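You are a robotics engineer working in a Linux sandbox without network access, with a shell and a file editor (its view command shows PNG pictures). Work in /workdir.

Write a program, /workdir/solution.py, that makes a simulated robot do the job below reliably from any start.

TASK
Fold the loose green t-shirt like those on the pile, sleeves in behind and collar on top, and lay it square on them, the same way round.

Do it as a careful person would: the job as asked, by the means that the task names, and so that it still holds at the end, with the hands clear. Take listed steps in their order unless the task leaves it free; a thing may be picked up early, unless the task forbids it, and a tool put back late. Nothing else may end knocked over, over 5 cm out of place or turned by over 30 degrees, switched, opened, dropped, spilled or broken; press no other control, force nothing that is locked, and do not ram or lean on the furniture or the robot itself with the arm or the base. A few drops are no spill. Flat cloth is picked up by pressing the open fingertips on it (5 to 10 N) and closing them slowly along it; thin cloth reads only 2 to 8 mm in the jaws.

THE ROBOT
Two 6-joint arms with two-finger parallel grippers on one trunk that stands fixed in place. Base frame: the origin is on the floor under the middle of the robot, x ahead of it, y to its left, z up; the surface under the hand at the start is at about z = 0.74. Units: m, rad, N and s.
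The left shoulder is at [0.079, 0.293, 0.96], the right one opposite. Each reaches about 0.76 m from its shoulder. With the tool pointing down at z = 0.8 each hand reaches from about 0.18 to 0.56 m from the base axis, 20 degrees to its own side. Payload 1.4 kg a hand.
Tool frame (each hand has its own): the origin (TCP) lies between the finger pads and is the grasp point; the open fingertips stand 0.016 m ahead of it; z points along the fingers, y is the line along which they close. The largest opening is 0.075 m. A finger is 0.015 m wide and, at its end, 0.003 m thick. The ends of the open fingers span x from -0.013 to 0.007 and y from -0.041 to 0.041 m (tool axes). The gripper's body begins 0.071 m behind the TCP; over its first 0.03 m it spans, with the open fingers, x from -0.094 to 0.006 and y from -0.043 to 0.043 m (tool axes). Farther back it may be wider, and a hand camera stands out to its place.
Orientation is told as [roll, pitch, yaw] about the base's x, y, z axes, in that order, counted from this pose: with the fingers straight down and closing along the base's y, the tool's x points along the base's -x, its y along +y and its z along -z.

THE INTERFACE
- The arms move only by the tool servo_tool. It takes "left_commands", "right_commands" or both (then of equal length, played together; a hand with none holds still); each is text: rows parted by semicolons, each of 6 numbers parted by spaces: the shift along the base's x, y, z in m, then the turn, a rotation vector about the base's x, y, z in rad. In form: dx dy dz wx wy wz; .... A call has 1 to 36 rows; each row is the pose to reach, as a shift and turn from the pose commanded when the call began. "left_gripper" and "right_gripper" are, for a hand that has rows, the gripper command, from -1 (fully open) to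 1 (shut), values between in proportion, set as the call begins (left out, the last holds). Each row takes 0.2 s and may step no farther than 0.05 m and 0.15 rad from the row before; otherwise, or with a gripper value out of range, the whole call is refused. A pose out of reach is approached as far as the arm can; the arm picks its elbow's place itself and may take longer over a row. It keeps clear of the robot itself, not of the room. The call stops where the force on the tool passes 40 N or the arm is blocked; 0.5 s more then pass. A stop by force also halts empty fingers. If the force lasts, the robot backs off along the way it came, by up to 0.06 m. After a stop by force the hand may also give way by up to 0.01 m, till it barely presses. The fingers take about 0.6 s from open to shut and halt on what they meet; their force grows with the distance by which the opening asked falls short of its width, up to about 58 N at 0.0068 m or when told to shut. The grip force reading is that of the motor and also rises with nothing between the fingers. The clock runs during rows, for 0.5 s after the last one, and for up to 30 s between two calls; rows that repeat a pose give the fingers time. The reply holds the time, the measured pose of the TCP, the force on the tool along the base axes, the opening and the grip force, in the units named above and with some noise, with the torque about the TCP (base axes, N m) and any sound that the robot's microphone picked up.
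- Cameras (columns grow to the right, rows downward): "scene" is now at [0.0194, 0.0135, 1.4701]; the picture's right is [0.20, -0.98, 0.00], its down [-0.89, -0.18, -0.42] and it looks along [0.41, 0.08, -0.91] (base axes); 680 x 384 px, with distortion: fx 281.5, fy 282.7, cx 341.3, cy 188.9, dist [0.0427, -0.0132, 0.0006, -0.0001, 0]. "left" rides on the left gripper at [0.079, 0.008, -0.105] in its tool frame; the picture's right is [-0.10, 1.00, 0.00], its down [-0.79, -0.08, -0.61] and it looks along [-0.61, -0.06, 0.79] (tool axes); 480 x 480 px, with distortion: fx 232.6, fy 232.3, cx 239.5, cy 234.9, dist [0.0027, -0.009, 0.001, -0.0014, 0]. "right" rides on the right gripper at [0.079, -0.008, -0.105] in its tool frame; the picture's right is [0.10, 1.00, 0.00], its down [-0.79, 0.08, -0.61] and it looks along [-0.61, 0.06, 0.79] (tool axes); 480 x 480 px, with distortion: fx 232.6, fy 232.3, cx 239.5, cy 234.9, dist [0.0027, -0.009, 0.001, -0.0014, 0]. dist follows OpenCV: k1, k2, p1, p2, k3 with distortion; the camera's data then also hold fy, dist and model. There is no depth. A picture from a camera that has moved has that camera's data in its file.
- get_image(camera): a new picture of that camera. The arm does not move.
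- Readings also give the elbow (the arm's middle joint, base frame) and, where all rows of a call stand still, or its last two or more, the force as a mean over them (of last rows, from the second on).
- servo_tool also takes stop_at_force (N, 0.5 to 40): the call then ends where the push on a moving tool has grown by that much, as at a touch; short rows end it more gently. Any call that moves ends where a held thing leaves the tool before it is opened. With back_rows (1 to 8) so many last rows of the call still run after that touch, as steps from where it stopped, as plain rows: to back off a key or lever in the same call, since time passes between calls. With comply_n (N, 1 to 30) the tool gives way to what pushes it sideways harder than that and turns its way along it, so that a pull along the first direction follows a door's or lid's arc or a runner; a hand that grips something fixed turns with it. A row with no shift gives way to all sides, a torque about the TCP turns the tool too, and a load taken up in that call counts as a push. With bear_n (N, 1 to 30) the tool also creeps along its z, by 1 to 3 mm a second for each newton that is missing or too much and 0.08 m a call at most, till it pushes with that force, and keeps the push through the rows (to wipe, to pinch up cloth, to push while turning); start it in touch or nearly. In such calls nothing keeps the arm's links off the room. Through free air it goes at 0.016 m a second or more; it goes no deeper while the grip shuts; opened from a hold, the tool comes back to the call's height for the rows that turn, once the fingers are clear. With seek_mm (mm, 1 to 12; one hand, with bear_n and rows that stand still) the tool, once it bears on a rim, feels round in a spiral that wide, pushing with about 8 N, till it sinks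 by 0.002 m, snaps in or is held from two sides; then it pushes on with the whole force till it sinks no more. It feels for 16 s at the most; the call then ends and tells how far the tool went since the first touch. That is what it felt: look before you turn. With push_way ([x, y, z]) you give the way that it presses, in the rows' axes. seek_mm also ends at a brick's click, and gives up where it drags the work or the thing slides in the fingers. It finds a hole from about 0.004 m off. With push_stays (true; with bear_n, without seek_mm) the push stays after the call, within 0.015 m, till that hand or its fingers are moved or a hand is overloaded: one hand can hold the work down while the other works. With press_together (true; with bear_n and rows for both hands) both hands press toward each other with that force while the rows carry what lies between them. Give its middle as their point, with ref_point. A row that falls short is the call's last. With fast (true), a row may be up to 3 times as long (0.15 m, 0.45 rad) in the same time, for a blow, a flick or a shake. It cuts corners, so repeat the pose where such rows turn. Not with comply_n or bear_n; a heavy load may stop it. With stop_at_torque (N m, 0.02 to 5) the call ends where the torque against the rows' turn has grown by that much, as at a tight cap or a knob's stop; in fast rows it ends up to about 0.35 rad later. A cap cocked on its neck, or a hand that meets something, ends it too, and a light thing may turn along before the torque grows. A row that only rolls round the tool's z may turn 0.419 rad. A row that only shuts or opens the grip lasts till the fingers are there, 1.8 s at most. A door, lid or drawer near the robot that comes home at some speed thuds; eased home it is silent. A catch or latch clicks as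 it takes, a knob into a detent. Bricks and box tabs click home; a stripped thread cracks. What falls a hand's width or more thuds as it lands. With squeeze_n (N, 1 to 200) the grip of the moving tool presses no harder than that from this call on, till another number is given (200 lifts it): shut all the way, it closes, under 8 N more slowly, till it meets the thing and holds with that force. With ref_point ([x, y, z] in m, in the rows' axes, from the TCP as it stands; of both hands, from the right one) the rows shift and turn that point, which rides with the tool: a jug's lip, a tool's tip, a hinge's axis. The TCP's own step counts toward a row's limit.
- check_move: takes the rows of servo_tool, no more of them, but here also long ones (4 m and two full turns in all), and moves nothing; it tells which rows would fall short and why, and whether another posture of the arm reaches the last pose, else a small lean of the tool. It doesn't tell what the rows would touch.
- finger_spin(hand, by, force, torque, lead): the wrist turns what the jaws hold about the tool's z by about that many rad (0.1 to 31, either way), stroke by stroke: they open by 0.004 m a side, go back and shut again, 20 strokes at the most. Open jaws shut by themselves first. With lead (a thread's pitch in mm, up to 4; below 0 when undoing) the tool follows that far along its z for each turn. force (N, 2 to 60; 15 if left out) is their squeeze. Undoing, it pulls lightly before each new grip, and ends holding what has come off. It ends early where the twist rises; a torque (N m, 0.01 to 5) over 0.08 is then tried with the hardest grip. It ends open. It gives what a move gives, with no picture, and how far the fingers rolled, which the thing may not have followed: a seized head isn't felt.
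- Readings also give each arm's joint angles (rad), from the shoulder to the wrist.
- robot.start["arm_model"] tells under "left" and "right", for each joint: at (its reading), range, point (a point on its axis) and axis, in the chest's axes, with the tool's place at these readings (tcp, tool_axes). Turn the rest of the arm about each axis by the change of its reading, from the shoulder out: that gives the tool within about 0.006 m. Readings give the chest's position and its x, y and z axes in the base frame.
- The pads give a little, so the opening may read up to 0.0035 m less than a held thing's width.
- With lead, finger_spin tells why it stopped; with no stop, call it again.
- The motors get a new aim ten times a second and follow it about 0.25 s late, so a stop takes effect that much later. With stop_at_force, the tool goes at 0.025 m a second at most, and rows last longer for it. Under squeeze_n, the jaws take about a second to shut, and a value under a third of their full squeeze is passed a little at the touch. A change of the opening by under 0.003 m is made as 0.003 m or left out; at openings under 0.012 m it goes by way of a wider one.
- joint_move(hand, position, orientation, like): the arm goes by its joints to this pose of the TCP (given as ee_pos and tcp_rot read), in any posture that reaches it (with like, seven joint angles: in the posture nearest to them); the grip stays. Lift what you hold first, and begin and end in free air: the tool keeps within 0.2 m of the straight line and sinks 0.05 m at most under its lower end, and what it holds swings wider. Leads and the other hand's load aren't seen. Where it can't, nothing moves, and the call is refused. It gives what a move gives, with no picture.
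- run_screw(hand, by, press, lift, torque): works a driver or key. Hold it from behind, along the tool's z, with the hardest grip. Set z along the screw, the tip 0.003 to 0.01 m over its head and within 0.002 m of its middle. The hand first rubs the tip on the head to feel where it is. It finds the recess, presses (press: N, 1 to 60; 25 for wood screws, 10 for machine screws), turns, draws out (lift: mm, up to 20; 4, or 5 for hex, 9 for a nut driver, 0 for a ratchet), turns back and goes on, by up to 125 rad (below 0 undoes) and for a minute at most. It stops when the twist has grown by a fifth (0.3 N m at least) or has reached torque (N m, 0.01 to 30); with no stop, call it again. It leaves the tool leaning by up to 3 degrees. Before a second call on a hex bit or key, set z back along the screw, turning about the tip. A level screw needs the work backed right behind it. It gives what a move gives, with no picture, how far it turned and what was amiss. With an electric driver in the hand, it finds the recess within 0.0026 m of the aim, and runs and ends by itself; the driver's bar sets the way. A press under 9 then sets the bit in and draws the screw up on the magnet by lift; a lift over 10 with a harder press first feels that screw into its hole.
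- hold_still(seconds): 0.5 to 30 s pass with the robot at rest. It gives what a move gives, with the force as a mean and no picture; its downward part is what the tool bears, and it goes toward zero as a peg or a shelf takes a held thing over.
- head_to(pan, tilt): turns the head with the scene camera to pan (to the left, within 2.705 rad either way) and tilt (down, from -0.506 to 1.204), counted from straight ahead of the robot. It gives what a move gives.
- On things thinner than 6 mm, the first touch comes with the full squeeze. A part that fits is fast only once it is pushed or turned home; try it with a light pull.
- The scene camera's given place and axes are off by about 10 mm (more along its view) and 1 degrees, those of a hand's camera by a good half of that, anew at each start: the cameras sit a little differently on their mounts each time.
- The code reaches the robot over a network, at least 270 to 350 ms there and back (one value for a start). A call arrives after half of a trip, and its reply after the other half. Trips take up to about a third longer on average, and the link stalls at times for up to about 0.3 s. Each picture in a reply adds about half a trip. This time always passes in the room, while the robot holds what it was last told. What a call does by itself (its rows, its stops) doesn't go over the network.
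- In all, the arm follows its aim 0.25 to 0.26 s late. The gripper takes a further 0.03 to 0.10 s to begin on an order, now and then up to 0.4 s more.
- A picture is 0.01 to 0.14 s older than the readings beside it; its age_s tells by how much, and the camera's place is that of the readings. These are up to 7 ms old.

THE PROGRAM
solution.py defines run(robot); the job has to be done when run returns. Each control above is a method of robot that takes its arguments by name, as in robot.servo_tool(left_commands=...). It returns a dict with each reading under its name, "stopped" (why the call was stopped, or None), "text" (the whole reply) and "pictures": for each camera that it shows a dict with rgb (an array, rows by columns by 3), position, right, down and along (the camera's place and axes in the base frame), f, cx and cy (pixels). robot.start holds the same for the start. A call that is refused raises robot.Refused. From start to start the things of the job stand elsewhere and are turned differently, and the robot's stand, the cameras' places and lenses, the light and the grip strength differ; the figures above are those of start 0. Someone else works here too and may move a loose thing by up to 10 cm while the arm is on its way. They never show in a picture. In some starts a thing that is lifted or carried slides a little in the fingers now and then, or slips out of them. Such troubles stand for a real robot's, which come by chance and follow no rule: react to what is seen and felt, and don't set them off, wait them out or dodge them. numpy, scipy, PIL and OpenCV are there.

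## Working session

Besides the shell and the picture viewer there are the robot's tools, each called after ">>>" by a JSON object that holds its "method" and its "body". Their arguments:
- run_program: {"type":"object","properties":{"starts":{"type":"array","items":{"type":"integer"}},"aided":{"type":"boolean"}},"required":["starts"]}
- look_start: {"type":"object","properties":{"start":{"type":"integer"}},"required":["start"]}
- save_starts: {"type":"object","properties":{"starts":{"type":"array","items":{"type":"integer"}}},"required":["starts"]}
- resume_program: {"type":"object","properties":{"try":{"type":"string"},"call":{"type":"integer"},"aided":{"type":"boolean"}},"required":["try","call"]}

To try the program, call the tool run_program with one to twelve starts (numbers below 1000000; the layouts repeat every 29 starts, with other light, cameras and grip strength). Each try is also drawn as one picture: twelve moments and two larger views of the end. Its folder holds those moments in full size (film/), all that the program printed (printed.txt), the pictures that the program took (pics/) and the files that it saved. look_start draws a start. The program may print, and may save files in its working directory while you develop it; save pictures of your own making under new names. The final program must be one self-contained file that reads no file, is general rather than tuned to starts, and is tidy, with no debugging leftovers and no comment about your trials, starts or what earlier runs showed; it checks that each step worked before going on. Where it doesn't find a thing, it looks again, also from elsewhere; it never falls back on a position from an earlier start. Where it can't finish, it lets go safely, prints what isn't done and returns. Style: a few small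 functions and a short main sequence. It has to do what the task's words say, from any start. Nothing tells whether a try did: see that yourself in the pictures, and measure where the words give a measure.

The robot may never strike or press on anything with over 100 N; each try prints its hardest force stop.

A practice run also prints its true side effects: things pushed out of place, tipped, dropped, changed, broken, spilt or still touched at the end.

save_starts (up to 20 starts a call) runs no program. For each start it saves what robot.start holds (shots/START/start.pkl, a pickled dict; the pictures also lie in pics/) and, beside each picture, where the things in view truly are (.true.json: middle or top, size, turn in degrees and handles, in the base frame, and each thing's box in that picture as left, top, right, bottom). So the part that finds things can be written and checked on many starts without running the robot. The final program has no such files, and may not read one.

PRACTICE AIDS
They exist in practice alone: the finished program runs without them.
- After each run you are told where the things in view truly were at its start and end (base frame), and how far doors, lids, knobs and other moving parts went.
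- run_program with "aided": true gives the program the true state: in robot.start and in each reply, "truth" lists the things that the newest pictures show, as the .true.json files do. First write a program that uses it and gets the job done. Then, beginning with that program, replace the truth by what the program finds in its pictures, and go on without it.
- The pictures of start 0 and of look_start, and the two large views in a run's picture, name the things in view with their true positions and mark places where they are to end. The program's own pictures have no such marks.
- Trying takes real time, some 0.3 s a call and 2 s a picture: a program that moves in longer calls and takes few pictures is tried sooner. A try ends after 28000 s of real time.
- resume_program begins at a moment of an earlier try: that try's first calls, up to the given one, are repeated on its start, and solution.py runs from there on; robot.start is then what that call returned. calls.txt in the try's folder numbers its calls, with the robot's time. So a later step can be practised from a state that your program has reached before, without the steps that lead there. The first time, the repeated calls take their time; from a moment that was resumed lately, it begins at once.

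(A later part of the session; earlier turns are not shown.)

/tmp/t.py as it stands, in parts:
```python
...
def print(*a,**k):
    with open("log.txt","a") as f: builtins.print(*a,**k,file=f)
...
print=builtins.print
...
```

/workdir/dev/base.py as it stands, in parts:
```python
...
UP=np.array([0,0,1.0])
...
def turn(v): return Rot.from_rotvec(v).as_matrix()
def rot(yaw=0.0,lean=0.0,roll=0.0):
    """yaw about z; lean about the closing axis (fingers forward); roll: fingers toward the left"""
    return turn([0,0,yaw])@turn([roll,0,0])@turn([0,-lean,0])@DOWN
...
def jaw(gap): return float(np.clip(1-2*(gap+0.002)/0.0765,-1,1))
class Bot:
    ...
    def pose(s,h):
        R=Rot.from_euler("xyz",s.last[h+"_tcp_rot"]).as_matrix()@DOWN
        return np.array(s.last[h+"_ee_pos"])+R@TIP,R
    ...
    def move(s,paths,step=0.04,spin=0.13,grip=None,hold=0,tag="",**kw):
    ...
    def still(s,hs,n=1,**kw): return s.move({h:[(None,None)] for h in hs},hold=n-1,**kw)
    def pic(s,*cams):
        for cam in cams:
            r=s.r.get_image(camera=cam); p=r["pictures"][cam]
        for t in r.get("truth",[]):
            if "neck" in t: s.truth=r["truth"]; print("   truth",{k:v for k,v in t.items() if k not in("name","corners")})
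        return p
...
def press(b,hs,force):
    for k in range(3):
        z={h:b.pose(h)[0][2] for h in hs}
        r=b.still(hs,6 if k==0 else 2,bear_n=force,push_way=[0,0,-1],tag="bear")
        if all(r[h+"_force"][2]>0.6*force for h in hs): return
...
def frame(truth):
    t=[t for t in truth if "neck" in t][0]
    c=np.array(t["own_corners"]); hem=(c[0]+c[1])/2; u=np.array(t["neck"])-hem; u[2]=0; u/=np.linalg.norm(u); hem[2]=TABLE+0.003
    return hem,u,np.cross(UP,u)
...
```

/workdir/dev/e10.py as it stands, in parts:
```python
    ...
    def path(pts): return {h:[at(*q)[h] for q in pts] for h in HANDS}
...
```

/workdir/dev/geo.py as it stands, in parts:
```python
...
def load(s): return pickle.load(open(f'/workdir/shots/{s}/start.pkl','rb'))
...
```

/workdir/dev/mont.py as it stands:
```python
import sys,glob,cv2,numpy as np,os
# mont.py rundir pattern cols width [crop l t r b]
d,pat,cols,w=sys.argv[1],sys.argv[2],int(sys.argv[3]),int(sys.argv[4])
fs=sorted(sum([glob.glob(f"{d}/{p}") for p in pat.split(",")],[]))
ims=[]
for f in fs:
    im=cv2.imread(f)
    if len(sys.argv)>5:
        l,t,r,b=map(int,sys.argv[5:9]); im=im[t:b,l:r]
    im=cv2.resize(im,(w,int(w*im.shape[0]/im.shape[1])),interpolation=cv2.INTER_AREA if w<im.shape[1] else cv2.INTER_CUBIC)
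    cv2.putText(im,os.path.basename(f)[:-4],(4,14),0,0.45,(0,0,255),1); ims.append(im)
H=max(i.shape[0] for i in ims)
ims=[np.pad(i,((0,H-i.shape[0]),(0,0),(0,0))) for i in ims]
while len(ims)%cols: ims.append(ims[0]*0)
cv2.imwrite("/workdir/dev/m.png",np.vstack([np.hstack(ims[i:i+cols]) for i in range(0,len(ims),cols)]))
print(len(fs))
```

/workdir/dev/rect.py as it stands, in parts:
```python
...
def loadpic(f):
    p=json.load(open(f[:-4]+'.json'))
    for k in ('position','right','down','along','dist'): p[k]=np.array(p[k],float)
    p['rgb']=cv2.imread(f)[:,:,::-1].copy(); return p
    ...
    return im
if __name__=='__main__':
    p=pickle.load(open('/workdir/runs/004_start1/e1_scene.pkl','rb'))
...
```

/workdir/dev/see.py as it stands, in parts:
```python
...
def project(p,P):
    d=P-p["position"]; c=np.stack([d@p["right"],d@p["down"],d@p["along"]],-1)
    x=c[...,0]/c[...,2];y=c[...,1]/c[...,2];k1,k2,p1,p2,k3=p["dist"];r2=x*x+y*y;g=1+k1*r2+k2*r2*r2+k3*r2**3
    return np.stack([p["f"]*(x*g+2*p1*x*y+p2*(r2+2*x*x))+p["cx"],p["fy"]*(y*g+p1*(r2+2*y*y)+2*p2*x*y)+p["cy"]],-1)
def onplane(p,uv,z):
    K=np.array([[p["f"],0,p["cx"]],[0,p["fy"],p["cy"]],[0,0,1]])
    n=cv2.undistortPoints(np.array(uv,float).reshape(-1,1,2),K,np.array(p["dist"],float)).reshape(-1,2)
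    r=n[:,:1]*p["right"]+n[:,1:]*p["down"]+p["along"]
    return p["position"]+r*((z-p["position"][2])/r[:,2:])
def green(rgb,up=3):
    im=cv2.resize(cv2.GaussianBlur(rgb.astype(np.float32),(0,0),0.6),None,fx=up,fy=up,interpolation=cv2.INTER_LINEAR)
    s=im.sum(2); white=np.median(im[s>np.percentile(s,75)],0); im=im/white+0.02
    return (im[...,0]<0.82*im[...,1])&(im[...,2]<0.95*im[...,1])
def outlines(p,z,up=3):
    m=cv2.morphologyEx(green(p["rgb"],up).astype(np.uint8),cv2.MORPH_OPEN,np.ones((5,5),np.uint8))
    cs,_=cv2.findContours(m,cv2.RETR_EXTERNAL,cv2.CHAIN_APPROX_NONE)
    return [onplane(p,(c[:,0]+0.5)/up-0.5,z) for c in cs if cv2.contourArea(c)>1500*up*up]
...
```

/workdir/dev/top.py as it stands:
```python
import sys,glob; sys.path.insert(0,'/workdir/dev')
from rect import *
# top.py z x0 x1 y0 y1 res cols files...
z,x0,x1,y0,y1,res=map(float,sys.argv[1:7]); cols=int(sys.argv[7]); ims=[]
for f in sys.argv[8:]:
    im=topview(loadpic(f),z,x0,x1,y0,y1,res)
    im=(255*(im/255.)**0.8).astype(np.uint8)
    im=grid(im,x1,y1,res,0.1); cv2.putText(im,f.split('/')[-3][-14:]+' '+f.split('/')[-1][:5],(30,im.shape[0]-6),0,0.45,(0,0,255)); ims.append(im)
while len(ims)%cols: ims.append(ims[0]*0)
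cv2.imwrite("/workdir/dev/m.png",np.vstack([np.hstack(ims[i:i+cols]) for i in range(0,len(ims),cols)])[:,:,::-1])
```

```bash
cd /workdir; grep -E "^L" runs/015_start13/log.txt | cut -c1-230 | head -5; python3 - <<'EOF'
import re
for f in ('runs/015_start13/log.txt','runs/015_start18/log.txt'):
    for l in open(f):
        if l[:2] in('L ','R '):
            m=re.search(r'rows? (\d+)',l); w=re.search(r'\(row \d+: ([^;]*)',l)
            head=' '.join(l.split()[:5 if l[0]=='R' else 4])
            print(head, '->', (round(0.28-(int(m.group(1))-3)*0.01+0.01,2), w and w.group(1)[:40]) if m else 'all ok')
EOF
python3 dev/mont.py runs '015_start0/pics/00[1-9]_scene.png,015_start14/pics/00[1-9]_scene.png' 2 600
```

```text
L -0.22 -70 35 left hand would fall short: row 8, 9, 10, 11, 12, 13, 14, 15, 16, 17, 18, 19 (row 8: the arm would meet the robot's body; short by 0.008 m and 0.0 rad; no clear posture reaches the last pose from here)
L -0.22 -70 50 left hand would fall short: row 7, 8, 9, 10, 11, 12, 13, 14, 15, 16, 17, 18, 19 (row 7: the arm would meet the robot's body; short by 0.004 m and 0.0 rad; no clear posture reaches the last pose from here)
L -0.22 -70 65 left hand would fall short: row 7, 8, 9, 10, 11, 12, 13, 14, 15, 16, 17, 18, 19 (row 7: the arm would meet the robot's body; short by 0.008 m and 0.0 rad; no clear posture reaches the last pose from here)
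L -0.22 -90 35 left hand would fall short: row 1, 9, 10, 11, 12, 13, 14, 15, 16, 17, 18, 19 (row 1: the arm can't take that pose from this posture; short by 0.011 m and 0.035 rad; no clear posture reaches the last pose from here)
L -0.22 -90 50 left hand would fall short: row 9, 10, 11, 12, 13, 14, 15, 16, 17, 18, 19 (row 9: the arm would meet the robot's body; short by 0.006 m and 0.0 rad; no clear posture reaches the last pose from here)
L -0.22 -70 35 -> (0.24, "the arm would meet the robot's body")
L -0.22 -70 50 -> (0.25, "the arm would meet the robot's body")
L -0.22 -70 65 -> (0.25, "the arm would meet the robot's body")
L -0.22 -90 35 -> (0.31, "the arm can't take that pose from this p")
L -0.22 -90 50 -> (0.23, "the arm would meet the robot's body")
L -0.22 -90 65 -> (0.23, "the arm would meet the robot's body")
L -0.22 -105 35 -> (0.31, "the arm can't take that pose from this p")
L -0.22 -105 50 -> (0.21, "the arm would meet the robot's body")
L -0.22 -105 65 -> (0.21, "the arm would meet the robot's body")
L -0.22 -120 35 -> (0.31, "the arm can't take that pose from this p")
L -0.22 -120 50 -> (0.31, "the arm can't take that pose from this p")
L -0.22 -120 65 -> (0.2, "the arm would meet the robot's body")
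L -0.33 -70 35 -> (0.31, "the arm can't take that pose from this p")
L -0.33 -70 50 -> (0.31, 'the arm is stretched')
L -0.33 -70 65 -> (0.25, "the arm would meet the robot's body")
L -0.33 -90 35 -> (0.31, "the arm can't take that pose from this p")
L -0.33 -90 50 -> (0.31, 'the arm is stretched')
L -0.33 -90 65 -> (0.23, "the arm would meet the robot's body")
L -0.33 -105 35 -> (0.31, "the arm can't take that pose from this p")
L -0.33 -105 50 -> (0.31, 'the arm is stretched')
L -0.33 -105 65 -> (0.31, 'the arm is stretched')
L -0.33 -120 35 -> (0.31, "the arm can't take that pose from this p")
L -0.33 -120 50 -> (0.31, "the arm can't take that pose from this p")
L -0.33 -120 65 -> (0.31, 'the arm is stretched')
L -0.38 -70 35 -> (0.31, "the arm can't take that pose from this p")
L -0.38 -70 50 -> (0.31, 'the arm is stretched')
L -0.38 -70 65 -> (0.31, 'the arm is stretched')
L -0.38 -90 35 -> (0.31, "the arm can't take that pose from this p")
L -0.38 -90 50 -> (0.31, 'the arm is stretched')
L -0.38 -90 65 -> (0.31, 'the arm is stretched')
L -0.38 -105 35 -> (0.31, "the arm can't take that pose from this p")
L -0.38 -105 50 -> (0.31, 'the arm is stretched')
L -0.38 -105 65 -> (0.31, 'the arm is stretched')
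L -0.38 -120 35 -> (0.31, "the arm can't take that pose from this p")
L -0.38 -120 50 -> (0.31, "the arm can't take that pose from this p")
L -0.38 -120 65 -> (0.31, 'the arm is stretched')
R -0.38 -90 0 0 -> (0.22, "the arm would meet the robot's body")
R -0.38 -90 0 15 -> (0.2, "the arm would meet the robot's body")
R -0.38 -90 0 30 -> (0.31, 'joint 4 at its end (1 is at the shoulder')
R -0.38 -90 -20 0 -> (0.22, "the arm would meet the robot's body")
R -0.38 -90 -20 15 -> (0.31, 'joint 4 at its end (1 is at the shoulder')
R -0.38 -90 -20 30 -> (0.31, 'joint 4 at its end (1 is at the shoulder')
R -0.38 -60 0 0 -> (0.22, "the arm would meet the robot's body")
R -0.38 -60 0 15 -> (0.2, "the arm would meet the robot's body")
R -0.38 -60 0 30 -> (0.31, 'joint 4 at its end (1 is at the shoulder')
R -0.38 -60 -20 0 -> (0.21, "the arm would meet the robot's body")
R -0.38 -60 -20 15 -> (0.31, 'joint 4 at its end (1 is at the shoulder')
R -0.38 -60 -20 30 -> (0.31, 'joint 4 at its end (1 is at the shoulder')
R -0.45 -90 0 0 -> all ok
R -0.45 -90 0 15 -> (0.31, 'joint 4 at its end (1 is at the shoulder')
R -0.45 -90 0 30 -> (0.31, 'joint 4 at its end (1 is at the shoulder')
R -0.45 -90 -20 0 -> all ok
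R -0.45 -90 -20 15 -> (0.31, 'joint 4 at its end (1 is at the shoulder')
R -0.45 -90 -20 30 -> (0.31, 'joint 4 at its end (1 is at the shoulder')
R -0.45 -60 0 0 -> (0.13, "the arm would meet the robot's body")
R -0.45 -60 0 15 -> (0.31, 'joint 4 at its end (1 is at the shoulder')
R -0.45 -60 0 30 -> (0.31, 'joint 4 at its end (1 is at the shoulder')
R -0.45 -60 -20 0 -> (0.31, 'joint 4 at its end (1 is at the shoulder')
R -0.45 -60 -20 15 -> (0.31, 'joint 4 at its end (1 is at the shoulder')
R -0.45 -60 -20 30 -> (0.31, 'joint 4 at its end (1 is at the shoulder')
R -0.52 -90 0 0 -> all ok
R -0.52 -90 0 15 -> (0.31, 'joint 4 at its end (1 is at the shoulder')
R -0.52 -90 0 30 -> (0.31, 'joint 4 at its end (1 is at the shoulder')
R -0.52 -90 -20 0 -> (0.31, 'joint 4 at its end (1 is at the shoulder')
R -0.52 -90 -20 15 -> (0.31, 'joint 4 at its end (1 is at the shoulder')
R -0.52 -90 -20 30 -> (0.31, 'joint 4 at its end (1 is at the shoulder')
R -0.52 -60 0 0 -> all ok
R -0.52 -60 0 15 -> (0.31, 'joint 4 at its end (1 is at the shoulder')
R -0.52 -60 0 30 -> (0.31, 'joint 4 at its end (1 is at the shoulder')
R -0.52 -60 -20 0 -> (0.31, 'joint 4 at its end (1 is at the shoulder')
R -0.52 -60 -20 15 -> (0.31, 'joint 4 at its end (1 is at the shoulder')
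R -0.52 -60 -20 30 -> (0.31, 'joint 4 at its end (1 is at the shoulder')
8
```

View /workdir/dev/m.png

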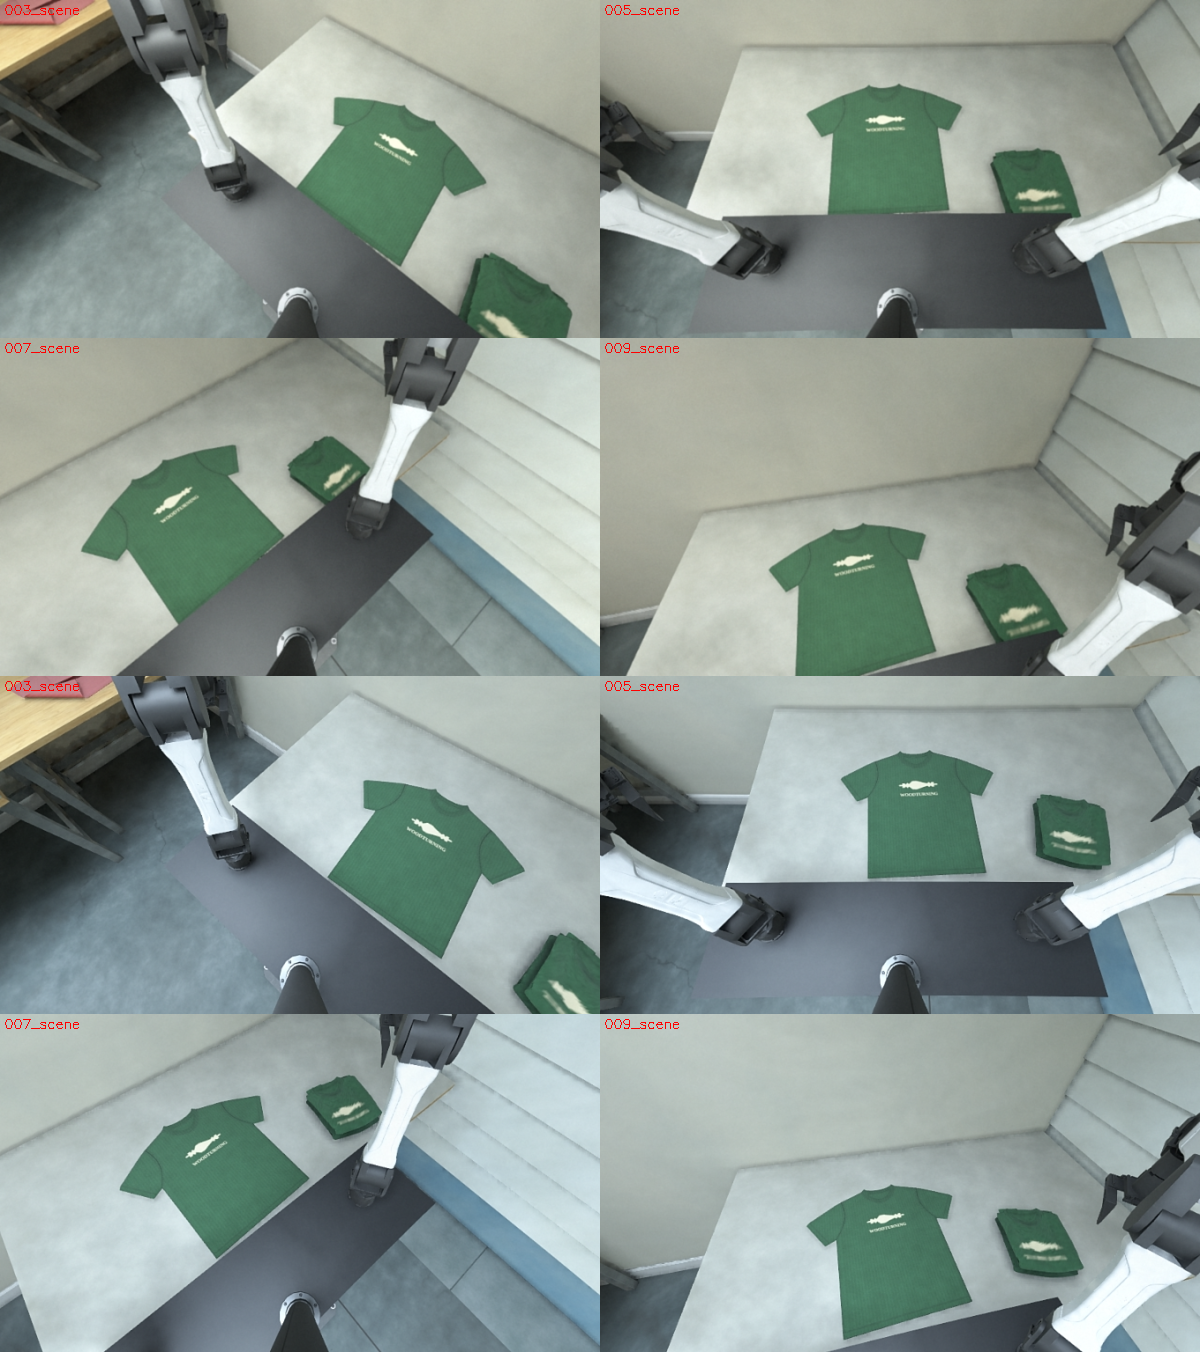

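```bash
cd /workdir; python3 - <<'EOF'
import re
for f in ('runs/015_start13/log.txt','runs/015_start18/log.txt'):
    out=[]
    for l in open(f):
        if l[:2] in('L ','R '):
            m=re.search(r'short: row ([\d, ]+)',l)
            head=' '.join(l.split()[:5 if l[0]=='R' else 4])
            rows=[int(x) for x in m.group(1).split(',')] if m else []
            k=20
            while k-1 in rows: k-=1
            out.append(f"{head}:{0.28-(k-4)*0.01:.2f}" if k>3 else f"{head}:--")
    for i in range(0,len(out),6): print(' | '.join(out[i:i+6]))
EOF
cat > dev/cal.py <<'EOF'
import sys,glob,json; sys.path.insert(0,'/workdir/dev')
exec(open('/workdir/dev/base.py').read()); exec(open('/workdir/dev/see.py').read()); print=builtins.print
from rect import loadpic
from scipy.optimize import least_squares
from scipy.spatial import cKDTree
HALF=np.array([(0,0),(0,0.182),(0.295,0.182),(0.285,0.22),(0.385,0.275),(0.455,0.155),(0.475,0.1075),(0.50,0.058),(0.488,0.035),(0.484,0)])
def dense(poly,step=0.001):
    P=[];N=[]
    for a,b in zip(poly[:-1],poly[1:]):
        n=max(1,int(np.linalg.norm(b-a)/step)); d=(b-a)/np.linalg.norm(b-a)
        P+=[a+(b-a)*(k+0.5)/n for k in range(n)]; N+=[(-d[1],d[0])]*n
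    return np.array(P),np.array(N)
def mounted(p,e):
    M=np.array([p["right"],p["down"],p["along"]]).T; M2=M@turn(e[3:6])
    return {**p,"position":p["position"]+M@e[:3],"right":M2[:,0],"down":M2[:,1],"along":M2[:,2]}
def edge_pixels(p,up=3):
    m=cv2.morphologyEx(green(p["rgb"],up).astype(np.uint8),cv2.MORPH_OPEN,np.ones((5,5),np.uint8))
    cs,_=cv2.findContours(m,cv2.RETR_EXTERNAL,cv2.CHAIN_APPROX_NONE)
    c=max(cs,key=lambda c:cv2.contourArea(onplane(p,(c[:,0]+0.5)/up-0.5,0.742)[:,:2].astype(np.float32)) if len(c)>300 else 0)
    return ((c[::4,0]+0.5)/up-0.5)
def truth(s):
    t=[t for t in json.load(open(f'/workdir/shots/{s}/pics/000_scene.true.json'))['things'] if 'neck' in t][0]
    c=np.array(t['own_corners']); hem=(c[0]+c[1])/2; d=(c[0]-c[1])*0.364+(c[3]-c[2])*0.55
    return np.array([hem[0],hem[1],np.arctan2(d[1],d[0])-np.pi/2])
def local(P,q):
    c,s=np.cos(q[2]),np.sin(q[2]); return (P[:,:2]-q[:2])@np.array([[c,-s],[s,c]])
def calibrate(pics,q0,HALF=HALF):
    T,N=dense(np.vstack([HALF,HALF[-2::-1]*[1,-1]])); tree=cKDTree(T)
    E=[edge_pixels(p) for p in pics]
    def pts(x): return local(np.vstack([onplane(mounted(p,x[3:9]),e,0.743) for p,e in zip(pics,E)]),x)
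    x=np.r_[q0,np.zeros(7)]
    for sc in (0.01,0.005,0.002,0.001,0.001,0.001):
        i=tree.query(pts(x))[1]
        f=lambda x: np.r_[((pts(x)-T[i])*N[i]).sum(1)-x[9],x[3:9]*0.01]
        x=least_squares(f,x,loss="cauchy",f_scale=sc,max_nfev=6).x
    r=f(x)[:-6]
    return x,np.median(abs(r)),pts(x)
if __name__=='__main__':
    allp=[]
    for s in (0,4,6,9,11,12,13,14,18,19,21,26):
        pics=[loadpic(f) for f in sorted(glob.glob(f'/workdir/runs/015_start{s}/pics/00[1-9]_scene.png'))]
        q=truth(s); t0=time.time()
        x,r,P=calibrate(pics,q); allp.append(P)
        ctr=lambda q: q[:2]+0.25*np.array([np.cos(q[2]),np.sin(q[2])])
        print(s,'err mm',((ctr(x)-ctr(q))*1000).round(1),'deg',np.degrees(x[2]-q[2]).round(2),'mount',(x[3:6]*1000).round(),np.degrees(x[6:9]).round(2),'bias',round(x[9]*1000,1),'res',round(r*1000,2),round(time.time()-t0,2))
    P=np.vstack(allp); im=np.full((1100,1200,3),255,np.uint8)
    px=lambda P: np.stack([600-P[:,1]*2000,1050-P[:,0]*2000],1).round().astype(int)
    for a in px(P): cv2.circle(im,tuple(a),0,(0,0,0))
    cv2.polylines(im,[px(np.vstack([HALF,HALF[-2::-1]*[1,-1]]))],False,(0,0,255)); cv2.imwrite('/workdir/dev/m.png',im); np.save('/tmp/P.npy',P)
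EOF
python3 dev/cal.py
```

```text
L -0.22 -70 35:0.24 | L -0.22 -70 50:0.25 | L -0.22 -70 65:0.25 | L -0.22 -90 35:0.23 | L -0.22 -90 50:0.23 | L -0.22 -90 65:0.23
L -0.22 -105 35:0.22 | L -0.22 -105 50:0.21 | L -0.22 -105 65:0.21 | L -0.22 -120 35:0.21 | L -0.22 -120 50:0.21 | L -0.22 -120 65:0.20
L -0.33 -70 35:-- | L -0.33 -70 50:0.25 | L -0.33 -70 65:0.25 | L -0.33 -90 35:-- | L -0.33 -90 50:0.23 | L -0.33 -90 65:0.23
L -0.33 -105 35:-- | L -0.33 -105 50:0.21 | L -0.33 -105 65:0.21 | L -0.33 -120 35:-- | L -0.33 -120 50:0.21 | L -0.33 -120 65:0.20
L -0.38 -70 35:-- | L -0.38 -70 50:-- | L -0.38 -70 65:0.25 | L -0.38 -90 35:-- | L -0.38 -90 50:-- | L -0.38 -90 65:0.23
L -0.38 -105 35:-- | L -0.38 -105 50:-- | L -0.38 -105 65:0.21 | L -0.38 -120 35:-- | L -0.38 -120 50:-- | L -0.38 -120 65:0.20
R -0.38 -90 0 0:0.22 | R -0.38 -90 0 15:0.20 | R -0.38 -90 0 30:0.20 | R -0.38 -90 -20 0:0.22 | R -0.38 -90 -20 15:0.21 | R -0.38 -90 -20 30:0.20
R -0.38 -60 0 0:0.22 | R -0.38 -60 0 15:0.20 | R -0.38 -60 0 30:0.20 | R -0.38 -60 -20 0:0.21 | R -0.38 -60 -20 15:0.20 | R -0.38 -60 -20 30:0.20
R -0.45 -90 0 0:0.12 | R -0.45 -90 0 15:0.12 | R -0.45 -90 0 30:0.12 | R -0.45 -90 -20 0:0.12 | R -0.45 -90 -20 15:0.12 | R -0.45 -90 -20 30:0.12
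R -0.45 -60 0 0:0.13 | R -0.45 -60 0 15:0.14 | R -0.45 -60 0 30:0.13 | R -0.45 -60 -20 0:0.13 | R -0.45 -60 -20 15:0.13 | R -0.45 -60 -20 30:0.13
R -0.52 -90 0 0:0.12 | R -0.52 -90 0 15:0.12 | R -0.52 -90 0 30:0.12 | R -0.52 -90 -20 0:0.12 | R -0.52 -90 -20 15:0.12 | R -0.52 -90 -20 30:0.12
R -0.52 -60 0 0:0.12 | R -0.52 -60 0 15:0.12 | R -0.52 -60 0 30:0.12 | R -0.52 -60 -20 0:0.12 | R -0.52 -60 -20 15:0.12 | R -0.52 -60 -20 30:0.12
0 err mm [0.9 0.8] deg -0.02 mount [ 11.   7. -14.] [0.63 0.04 0.61] bias -2.1 res 0.85 1.09
4 err mm [1.  1.1] deg -0.0 mount [-6.  3. 12.] [-0.21  0.67  0.41] bias -1.4 res 0.47 1.05
6 err mm [-0.9  2.1] deg 0.04 mount [-6.  3.  8.] [ 0.86  2.23 -0.19] bias -1.1 res 0.54 1.1
9 err mm [-1.9  0.8] deg 0.01 mount [-2.  6. 14.] [0.11 0.23 0.17] bias -2.0 res 0.63 1.08
11 err mm [ 1.1 -1.3] deg 0.03 mount [10. -2. -8.] [ 0.2   0.35 -0.57] bias -0.9 res 0.57 1.12
12 err mm [-1.6 -1. ] deg -0.1 mount [ 9.  7. -7.] [ 0.17  0.98 -0.21] bias -1.8 res 0.66 1.05
13 err mm [1.8 0.6] deg -0.01 mount [ 3. -5. -1.] [-0.27  1.01 -0.39] bias -1.2 res 0.56 1.08
14 err mm [ 0.5 -2. ] deg 0.0 mount [ 4. 17. 13.] [-0.28  0.21  0.03] bias -1.4 res 0.53 0.9
18 err mm [0.2 1.8] deg 0.07 mount [ 8.  5. -3.] [ 0.06  1.31 -0.33] bias -1.3 res 0.57 1.08
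19 err mm [-1. -1.] deg 0.02 mount [ 7. -2. -0.] [ 1.1  -0.37 -0.2 ] bias -1.6 res 0.71 1.11
21 err mm [-1.  -0.8] deg -0.07 mount [ 9.  8. -0.] [ 0.5  -0.17  0.07] bias -1.1 res 0.7 1.03
26 err mm [0.3 0.9] deg -0.05 mount [ 4.  6. -9.] [ 0.05 -0.57 -0.19] bias -1.9 res 0.75 1.09
```

View /workdir/dev/m.png

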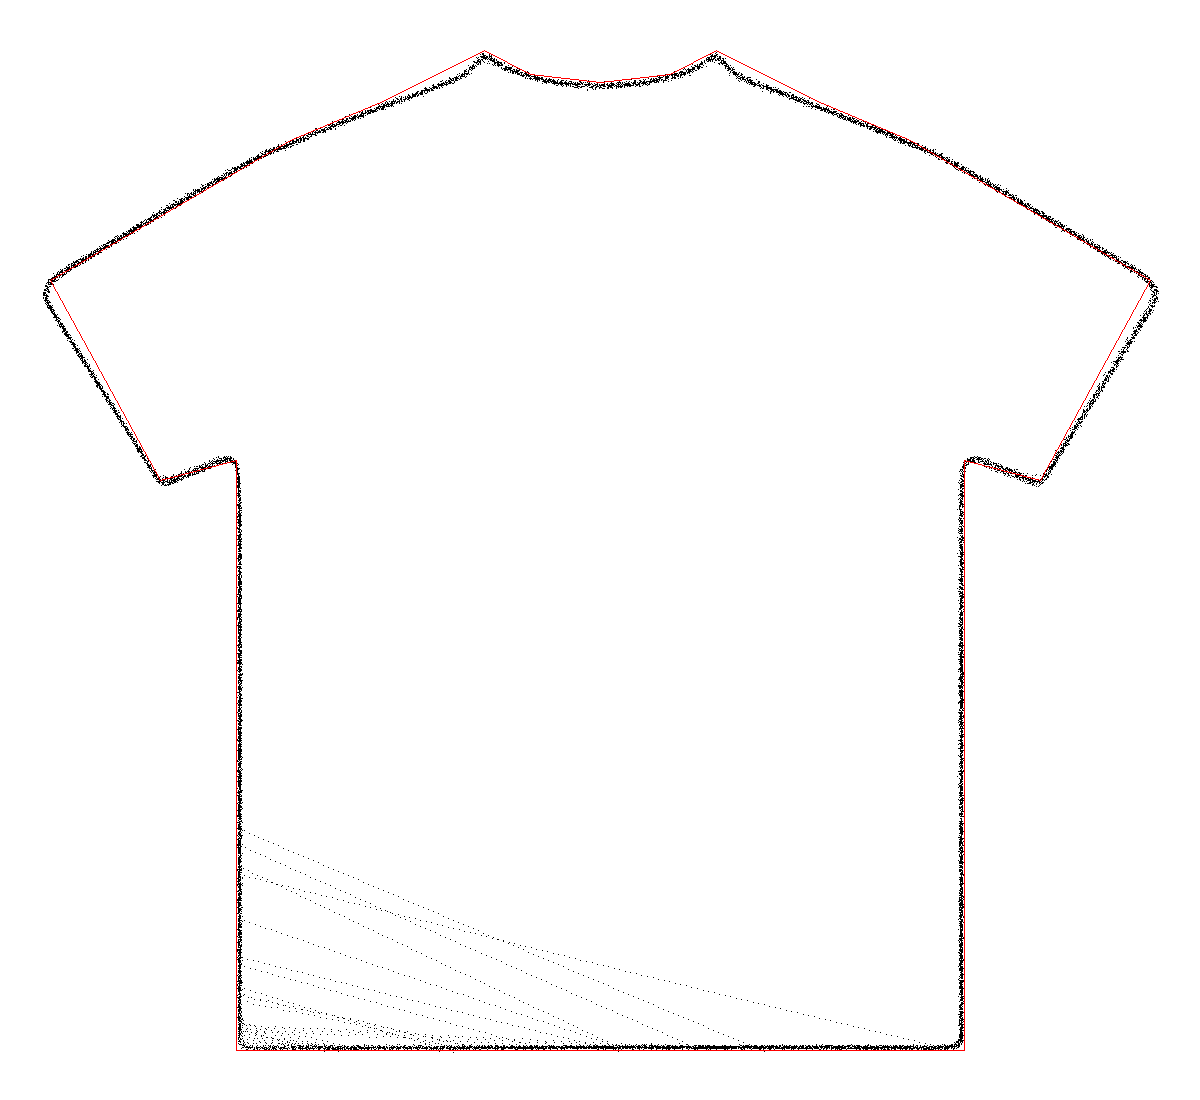

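```bash
cd /workdir; cat > dev/e13.py <<'EOF'
import re
def probe(b,h,y,z,R):
    poses=[(np.array([0.33,y+0.1,0.95]),R),(np.array([0.30,y,z]),R)]+[(np.array([x,y,z]),R) for x in np.arange(0.28,0.115,-0.01)]
    l=b.r.check_move(**{h+"_commands":b.rows(h,poses)})["text"]
    m=re.search(r'short: row ([\d, ]+)',l); rows=[int(x) for x in m.group(1).split(',')] if m else []
    k=20
    while k-1 in rows: k-=1
    return round(0.28-(k-4)*0.01,2)
def nudge(b,p,d,R,F):
    p=np.array(p,float)
    b.move({"right":[(p+[0,0,0.05],R),(p,R)]},grip=jaw(0.07),step=0.045,tag="above")
    press(b,["right"],F)
    b.move({"right":[(b.pose("right")[0]+d,None)]},step=0.01,hold=1,bear_n=F,push_way=[0,0,-1],tag="slide")
    b.move({"right":[(b.pose("right")[0]+0.06*UP,None),([0.27,-0.55,0.9],rot(0))]},step=0.048,tag="up")
    b.pic("scene"); print([(t["centre"],t["yaw"]) for t in b.truth if "yaw" in t])
def run(robot):
    b=Bot(robot)
    b.pic("scene")
    nudge(b,[0.33,-0.355,0.797],[-0.03,0,0],rot(0),4)
    nudge(b,[0.385,-0.30,0.797],[0,0.025,0],rot(-1.57),4)
    b.still(["left"],1,grip=1)
    for az in (-70,-90,-105,-120,-135): print(az,[probe(b,"left",-0.25,z,rot(np.radians(az),np.radians(55))) for z in (0.80,0.83)])
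EOF
cat dev/base.py dev/see.py dev/e13.py > solution.py
```

```text
(no output)
```

>>> {"method": "resume_program", "body": {"try": "013_start3", "call": 47, "aided": true}}

```text
start 3: the program ran to its end; ended at 140 s after 25 calls; force stops 0; side effects: none; picture: runs/016_start3/film.png
truly, at the start (base frame, m): green t-shirt middle [0.448, 0.156, 0.742], its own corners (two of the hem, then the upper outer ends) [[0.181, 0.327, 0.742], [0.197, -0.037, 0.743], [0.587, -0.112, 0.743], [0.563, 0.436, 0.743]], the middle of its top edge [0.672, 0.166, 0.742], 100% lying open; folded green t-shirt middle [0.418, -0.345, 0.771], turned -89.0 degrees; folded green t-shirt middle [0.412, -0.339, 0.75], turned -91.0 degrees
truly, at the end (base frame, m): green t-shirt middle [0.407, -0.347, 0.795], its own corners (two of the hem, then the upper outer ends) [[0.498, -0.28, 0.791], [0.507, -0.455, 0.76], [0.47, -0.341, 0.788], [0.444, -0.347, 0.786]], the middle of its top edge [0.529, -0.357, 0.783], 30% lying open; folded green t-shirt middle [0.417, -0.342, 0.771], turned -89.0 degrees; folded green t-shirt middle [0.411, -0.337, 0.75], turned -92.0 degrees
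```

```bash
cd /workdir; cat runs/016_start3/log.txt | cut -c1-260; python3 dev/top.py 0.795 0.22 0.58 -0.52 -0.18 0.0007 3 $(ls runs/016_start3/pics/*scene.png | tail -3)
```

```text
   truth {'centre': [0.414, -0.355, 0.796], 'top_z': 0.821, 'own_corners': [[0.498, -0.28, 0.787], [0.509, -0.458, 0.757], [0.476, -0.348, 0.79], [0.445, -0.35, 0.786]], 'lies_open': 0.3, 'neck': [0.535, -0.366, 0.783]}
[above] t=113.6  | r [ 0.329 -0.353  0.798] e [-1  2  1] [0 0 0] F [-0.1, 0.6, 1.4] gap 0.071
[bear] t=115.7  | r [ 0.328 -0.353  0.793] e [-1  0 -5] [0 0 0] F [0.8, 0.7, 2.4] gap 0.071
[bear] t=117.0  | r [ 0.328 -0.352  0.791] e [ 0  0 -2] [0 0 0] F [-1.1, -0.6, 1.6] gap 0.071
[bear] t=118.2  | r [ 0.327 -0.352  0.789] e [ 0  0 -2] [0 0 0] F [-1.2, 0.0, 3.0] gap 0.071
[slide] t=119.8  | r [ 0.307 -0.354  0.786] e [10 -2 -3] [ 0 -2  0] F [3.4, 0.0, 3.6] gap 0.071
[up] t=122.1  | r [ 0.263 -0.548  0.897] e [-7  2 -3] [0 2 0] F [-3.0, 1.8, -0.3] gap 0.071
   truth {'centre': [0.408, -0.355, 0.795], 'top_z': 0.82, 'own_corners': [[0.497, -0.285, 0.791], [0.509, -0.458, 0.758], [0.471, -0.347, 0.789], [0.444, -0.351, 0.786]], 'lies_open': 0.3, 'neck': [0.529, -0.365, 0.783]}
[([0.417, -0.345, 0.771], -89.0), ([0.412, -0.339, 0.75], -91.0)]
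[above] t=126.3  | r [ 0.384 -0.302  0.801] e [-1 -2  4] [0 0 0] F [-0.3, 0.6, 1.7] gap 0.071
[bear] t=128.4  | r [ 0.383 -0.302  0.791] e [ -1   0 -10] [0 0 0] F [-0.4, 0.2, 1.9] gap 0.071
[bear] t=129.6  | r [ 0.383 -0.301  0.789] e [ 0  1 -3] [0 0 0] F [0.4, -0.1, 2.5] gap 0.071
[slide] t=131.2  | r [ 0.383 -0.284  0.787] e [ 1 -8 -1] [-2  0  0] F [-0.7, -3.6, 8.1] gap 0.071
[up] t=135.1  | r [ 0.27  -0.543  0.899] e [ 0  7 -1] [ 0  1 -1] F [-0.5, 1.6, -0.1] gap 0.071
   truth {'centre': [0.407, -0.347, 0.795], 'top_z': 0.82, 'own_corners': [[0.498, -0.28, 0.791], [0.507, -0.455, 0.76], [0.47, -0.341, 0.788], [0.444, -0.347, 0.786]], 'lies_open': 0.3, 'neck': [0.529, -0.357, 0.783]}
[([0.417, -0.342, 0.771], -89.0), ([0.411, -0.337, 0.75], -92.0)]
[] t=136.8  | l [0.298 0.1   0.948] e [0 0 0] [0 0 0] F [0.9, -0.2, -0.5] gap 0.0
-70 [0.23, 0.23]
-90 [0.2, 0.19]
-105 [0.19, 0.17]
-120 [0.17, 0.17]
-135 [0.17, 0.17]
```

View /workdir/dev/m.png

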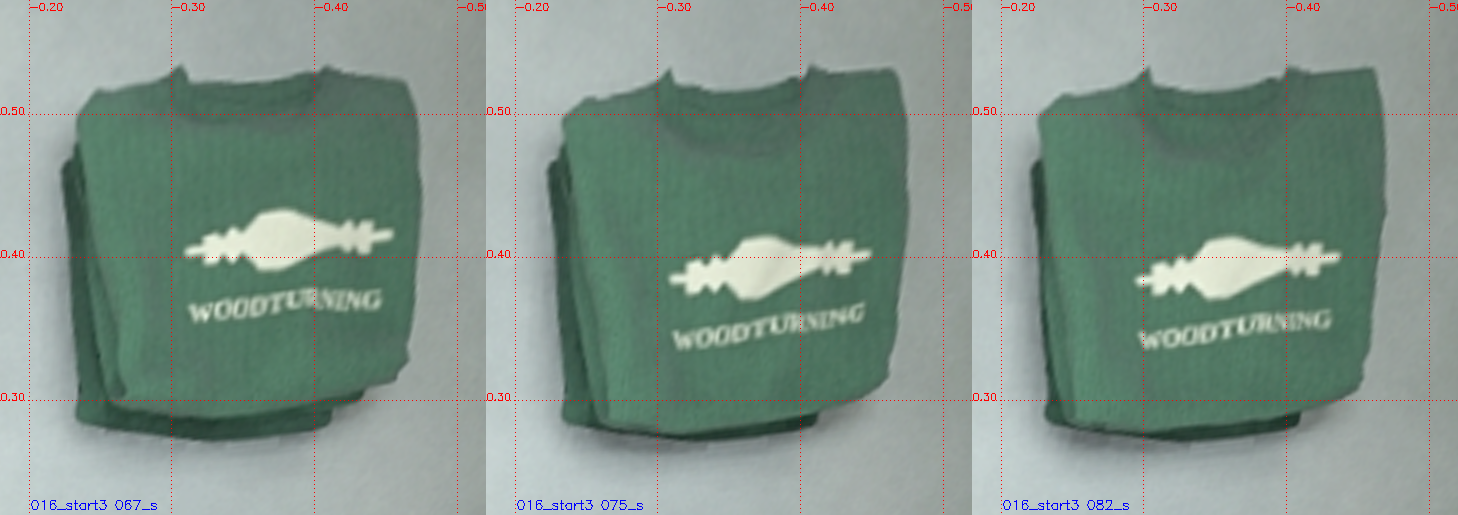

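```bash
cd /workdir; cat > dev/pile.py <<'EOF'
import sys; sys.path.insert(0,'/workdir/dev')
from cal import *
H2=np.array([(0,0),(0,0.182),(0.2945,0.182),(0.281,0.219),(0.381,0.281),(0.4505,0.166),(0.4885,0.068),(0.4995,0.058),(0.4885,0.035),(0.4835,0)])
def ptruth(s):
    pl=[t for t in json.load(open(f'/workdir/shots/{s}/pics/000_scene.true.json'))['things'] if 'yaw' in t]; t=max(pl,key=lambda t:t['centre'][2])
    return np.array([*t['centre'][:2],np.radians(t['yaw']+90)])
ims=[np.full((700,700,3),255,np.uint8) for k in range(2)]; M={}
rng=np.random.default_rng(0)
for s in (0,4,6,9,11,12,13,14,18,19,21,26):
    pics=[loadpic(f) for f in sorted(glob.glob(f'/workdir/runs/015_start{s}/pics/00[1-9]_scene.png'))]
    q=truth(s); x,r,P=calibrate(pics,q+rng.normal(0,1,3)*[0.012,0.012,0.03],H2); M[s]=x[3:9]
    print(s,((x[:2]-q[:2])*1000).round(1),np.degrees(x[2]-q[2]).round(2),round(r*1000,2))
    p=mounted(pics[1],x[3:9]); qp=ptruth(s); col=tuple(int(c) for c in rng.integers(0,200,3))
    for im,z in zip(ims,(0.772,0.748)):
        o=min(outlines(p,z),key=lambda o:np.linalg.norm(o.mean(0)[:2]-qp[:2])); L=local(o,qp)
        for a in np.stack([350-L[:,1]*2000,350-L[:,0]*2000],1).round().astype(int): cv2.circle(im,tuple(a),0,col)
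        cv2.rectangle(im,(350-215,350-244),(350+215,350+244),(0,0,255))
pickle.dump(M,open('/workdir/dev/mounts.pkl','wb'))
cv2.imwrite('/workdir/dev/m.png',np.hstack(ims))
EOF
python3 dev/pile.py
```

```text
0 [0.2 0.9] 0.02 0.6
4 [0.3 1.1] 0.02 0.39
6 [-1.6  1.8] 0.07 0.42
9 [-2.7  0.7] 0.05 0.49
11 [ 0.4 -1.3] 0.05 0.43
12 [-2.2 -0.8] -0.04 0.51
13 [1.3 0.8] 0.02 0.43
14 [-0. -2.] 0.03 0.42
18 [-0.5  1.5] 0.08 0.46
19 [-2.7 -1.5] 0.01 0.51
21 [-2.  -0.7] -0.06 0.46
26 [-0.6  1. ] -0.0 0.55
```

View /workdir/dev/m.png

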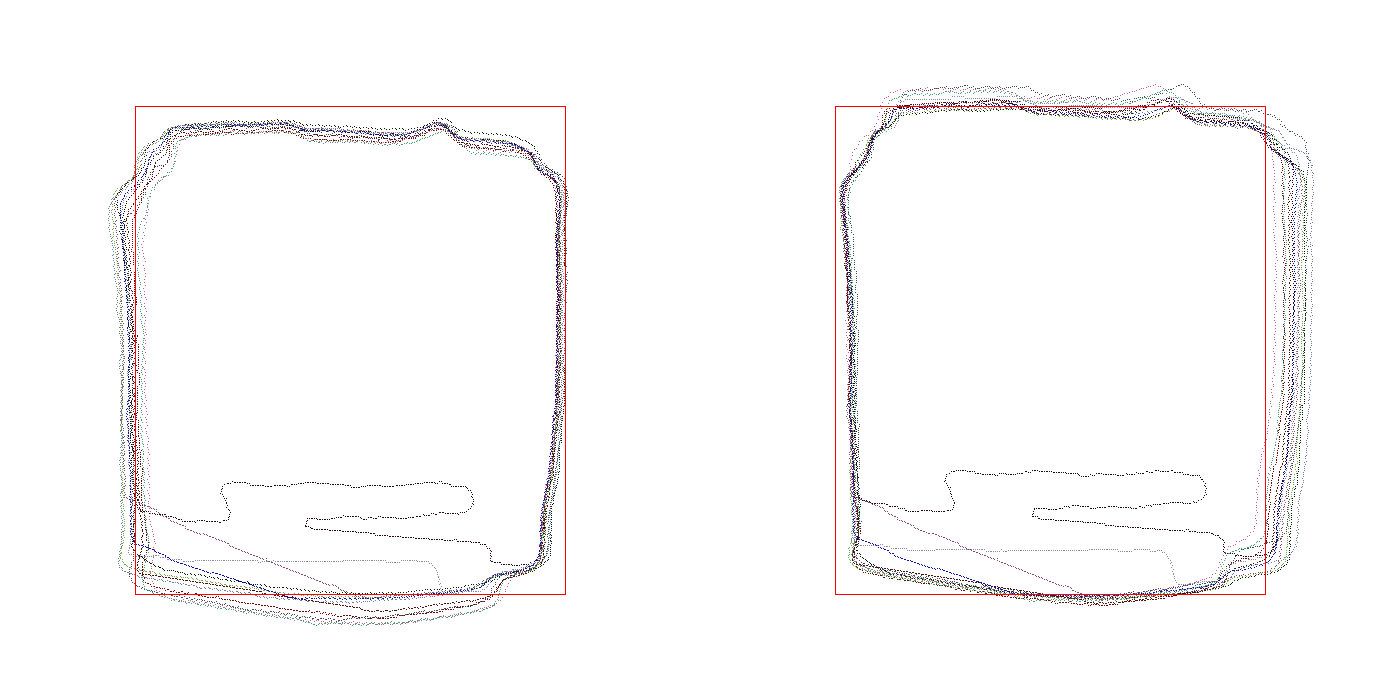

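```bash
cd /workdir; cat > dev/pile2.py <<'EOF'
import sys; sys.path.insert(0,'/workdir/dev')
from cal import *
M=pickle.load(open('/workdir/dev/mounts.pkl','rb'))
def ptruth(s):
    pl=[t for t in json.load(open(f'/workdir/shots/{s}/pics/000_scene.true.json'))['things'] if 'yaw' in t]; t=max(pl,key=lambda t:t['centre'][2])
    return np.array([*t['centre'][:2],np.radians(t['yaw']+90)])
L=[]
for s in (4,6,12,14,19,11,9):
    p=mounted(loadpic(f'/workdir/runs/015_start{s}/pics/005_scene.png'),M[s]); qp=ptruth(s)
    o=min(outlines(p,0.76),key=lambda o:np.linalg.norm(o.mean(0)[:2]-qp[:2])); L.append(local(o[o[:,0]>0.2],qp))
L=np.vstack(L); an=np.degrees(np.arctan2(L[:,1],L[:,0]))
print([tuple(np.median(L[abs((an-a+180)%360-180)<1.5],0).round(4).tolist()) for a in range(-180,180,6)])
# plate front edge
for s in (4,12,14):
    rows=[]
    for f in ('003','005','007','009'):
        p=mounted(loadpic(f'/workdir/runs/015_start{s}/pics/{f}_scene.png'),M[s]); im=p['rgb'].astype(np.float32).mean(2)
        xs=np.arange(0.13,0.17,0.0005); ys=np.linspace(-0.3,-0.24,8) if s!=14 else np.linspace(-0.36,-0.31,8)
        uv=project(p,np.stack(np.broadcast_arrays(xs[:,None],ys[None],0.88),-1)).astype(np.float32)
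        g=cv2.remap(im,uv[...,0],uv[...,1],cv2.INTER_LINEAR).mean(1); x=xs[np.argmax(g>(g[:5].mean()+g[-5:].mean())/2)]
        c=p['position']; rows.append((c[0],c[2],x))
    A=np.array([[1,(x-cx)/(cz-0.88)] for cx,cz,x in rows]); print(s,np.round(rows,4).tolist(),np.linalg.lstsq(A,[r[2] for r in rows],rcond=None)[0])
st=pickle.load(open('/workdir/shots/0/start.pkl','rb')); print(st['arm_model']['left'])
EOF
python3 dev/pile2.py
```

```text
[(-0.1287, -0.0002), (-0.1282, -0.0132), (-0.1271, -0.0269), (-0.1256, -0.0405), (-0.1236, -0.055), (-0.1213, -0.0699), (-0.1132, -0.0813), (-0.1057, -0.0953), (-0.0949, -0.1071), (-0.0776, -0.1086), (-0.0633, -0.1108), (-0.0493, -0.1123), (-0.0361, -0.1132), (-0.0239, -0.1142), (-0.012, -0.1148), (0.0001, -0.1148), (0.0118, -0.115), (0.0244, -0.1153), (0.0371, -0.1149), (0.0509, -0.1151), (0.066, -0.1159), (0.0834, -0.1154), (0.0956, -0.1062), (0.1062, -0.0957), (0.1097, -0.0795), (0.1116, -0.0646), (0.1187, -0.0528), (0.114, -0.0374), (0.1135, -0.0241), (0.1142, -0.012), (0.115, 0.0002), (0.1152, 0.0121), (0.1186, 0.025), (0.1182, 0.0387), (0.1184, 0.0524), (0.1172, 0.0683), (0.1143, 0.0827), (0.1024, 0.0917), (0.0895, 0.0994), (0.0777, 0.1081), (0.0621, 0.1073), (0.0474, 0.1049), (0.0344, 0.105), (0.0222, 0.1045), (0.0111, 0.1038), (-0.0001, 0.1032), (-0.0109, 0.1028), (-0.0221, 0.1037), (-0.0341, 0.1035), (-0.046, 0.1026), (-0.0595, 0.1025), (-0.0746, 0.1019), (-0.0923, 0.1018), (-0.1102, 0.0999), (-0.1167, 0.0845), (-0.1192, 0.0686), (-0.121, 0.0536), (-0.1239, 0.0398), (-0.1252, 0.0263), (-0.1276, 0.0132)]
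4 [[0.0028, 1.456, 0.1595], [0.0228, 1.456, 0.158], [0.0107, 1.456, 0.1575], [0.0519, 1.4855, 0.159]] [ 0.15903584 -0.00228382]
12 [[0.0036, 1.4724, 0.167], [0.0113, 1.4726, 0.165], [-0.008, 1.4726, 0.166], [0.0326, 1.4974, 0.1565]] [0.13431711 0.11389439]
14 [[0.0003, 1.4496, 0.1575], [0.0111, 1.4496, 0.157], [-0.0049, 1.4496, 0.1565], [0.0411, 1.4756, 0.159]] [ 0.16396316 -0.02550824]
{'at': [0.33196, 0.30718, 0.0, 1.57743, 1.25402, 1.56434, 0.32742], 'range': [[-2.58309, 3.01942], [-1.53589, 2.05949], [0.0, 0.0], [0.03491, 3.05433], [-1.53589, 1.53589], [0.03491, 3.10669], [-2.05949, 2.05949]], 'point': [[0.06, 0.3, -0.0409], [0.0789, 0.2935, 0.0], [0.0789, 0.2935, 0.0], [0.1544, 0.2674, 0.2516], [0.3922, 0.1855, 0.2331], [0.4297, 0.1725, 0.1592], [0.3924, 0.1852, 0.1238]], 'axis': [[0.0, 0.0, -1.0], [0.3259, 0.9454, 0.0], [0.0, 0.0, 0.0], [0.3259, 0.9454, 0.0], [0.3259, 0.9454, 0.0], [0.9454, -0.3259, 0.0031], [-0.0008, 0.0071, 1.0]], 'slides': [False, False, False, False, False, False, False], 'tcp': [0.3485, 0.1844, -0.0072], 'tool_axes': [[-1.0, 0.0045, -0.0008], [0.0045, 1.0, -0.0071], [0.0008, -0.0071, -1.0]]}
```

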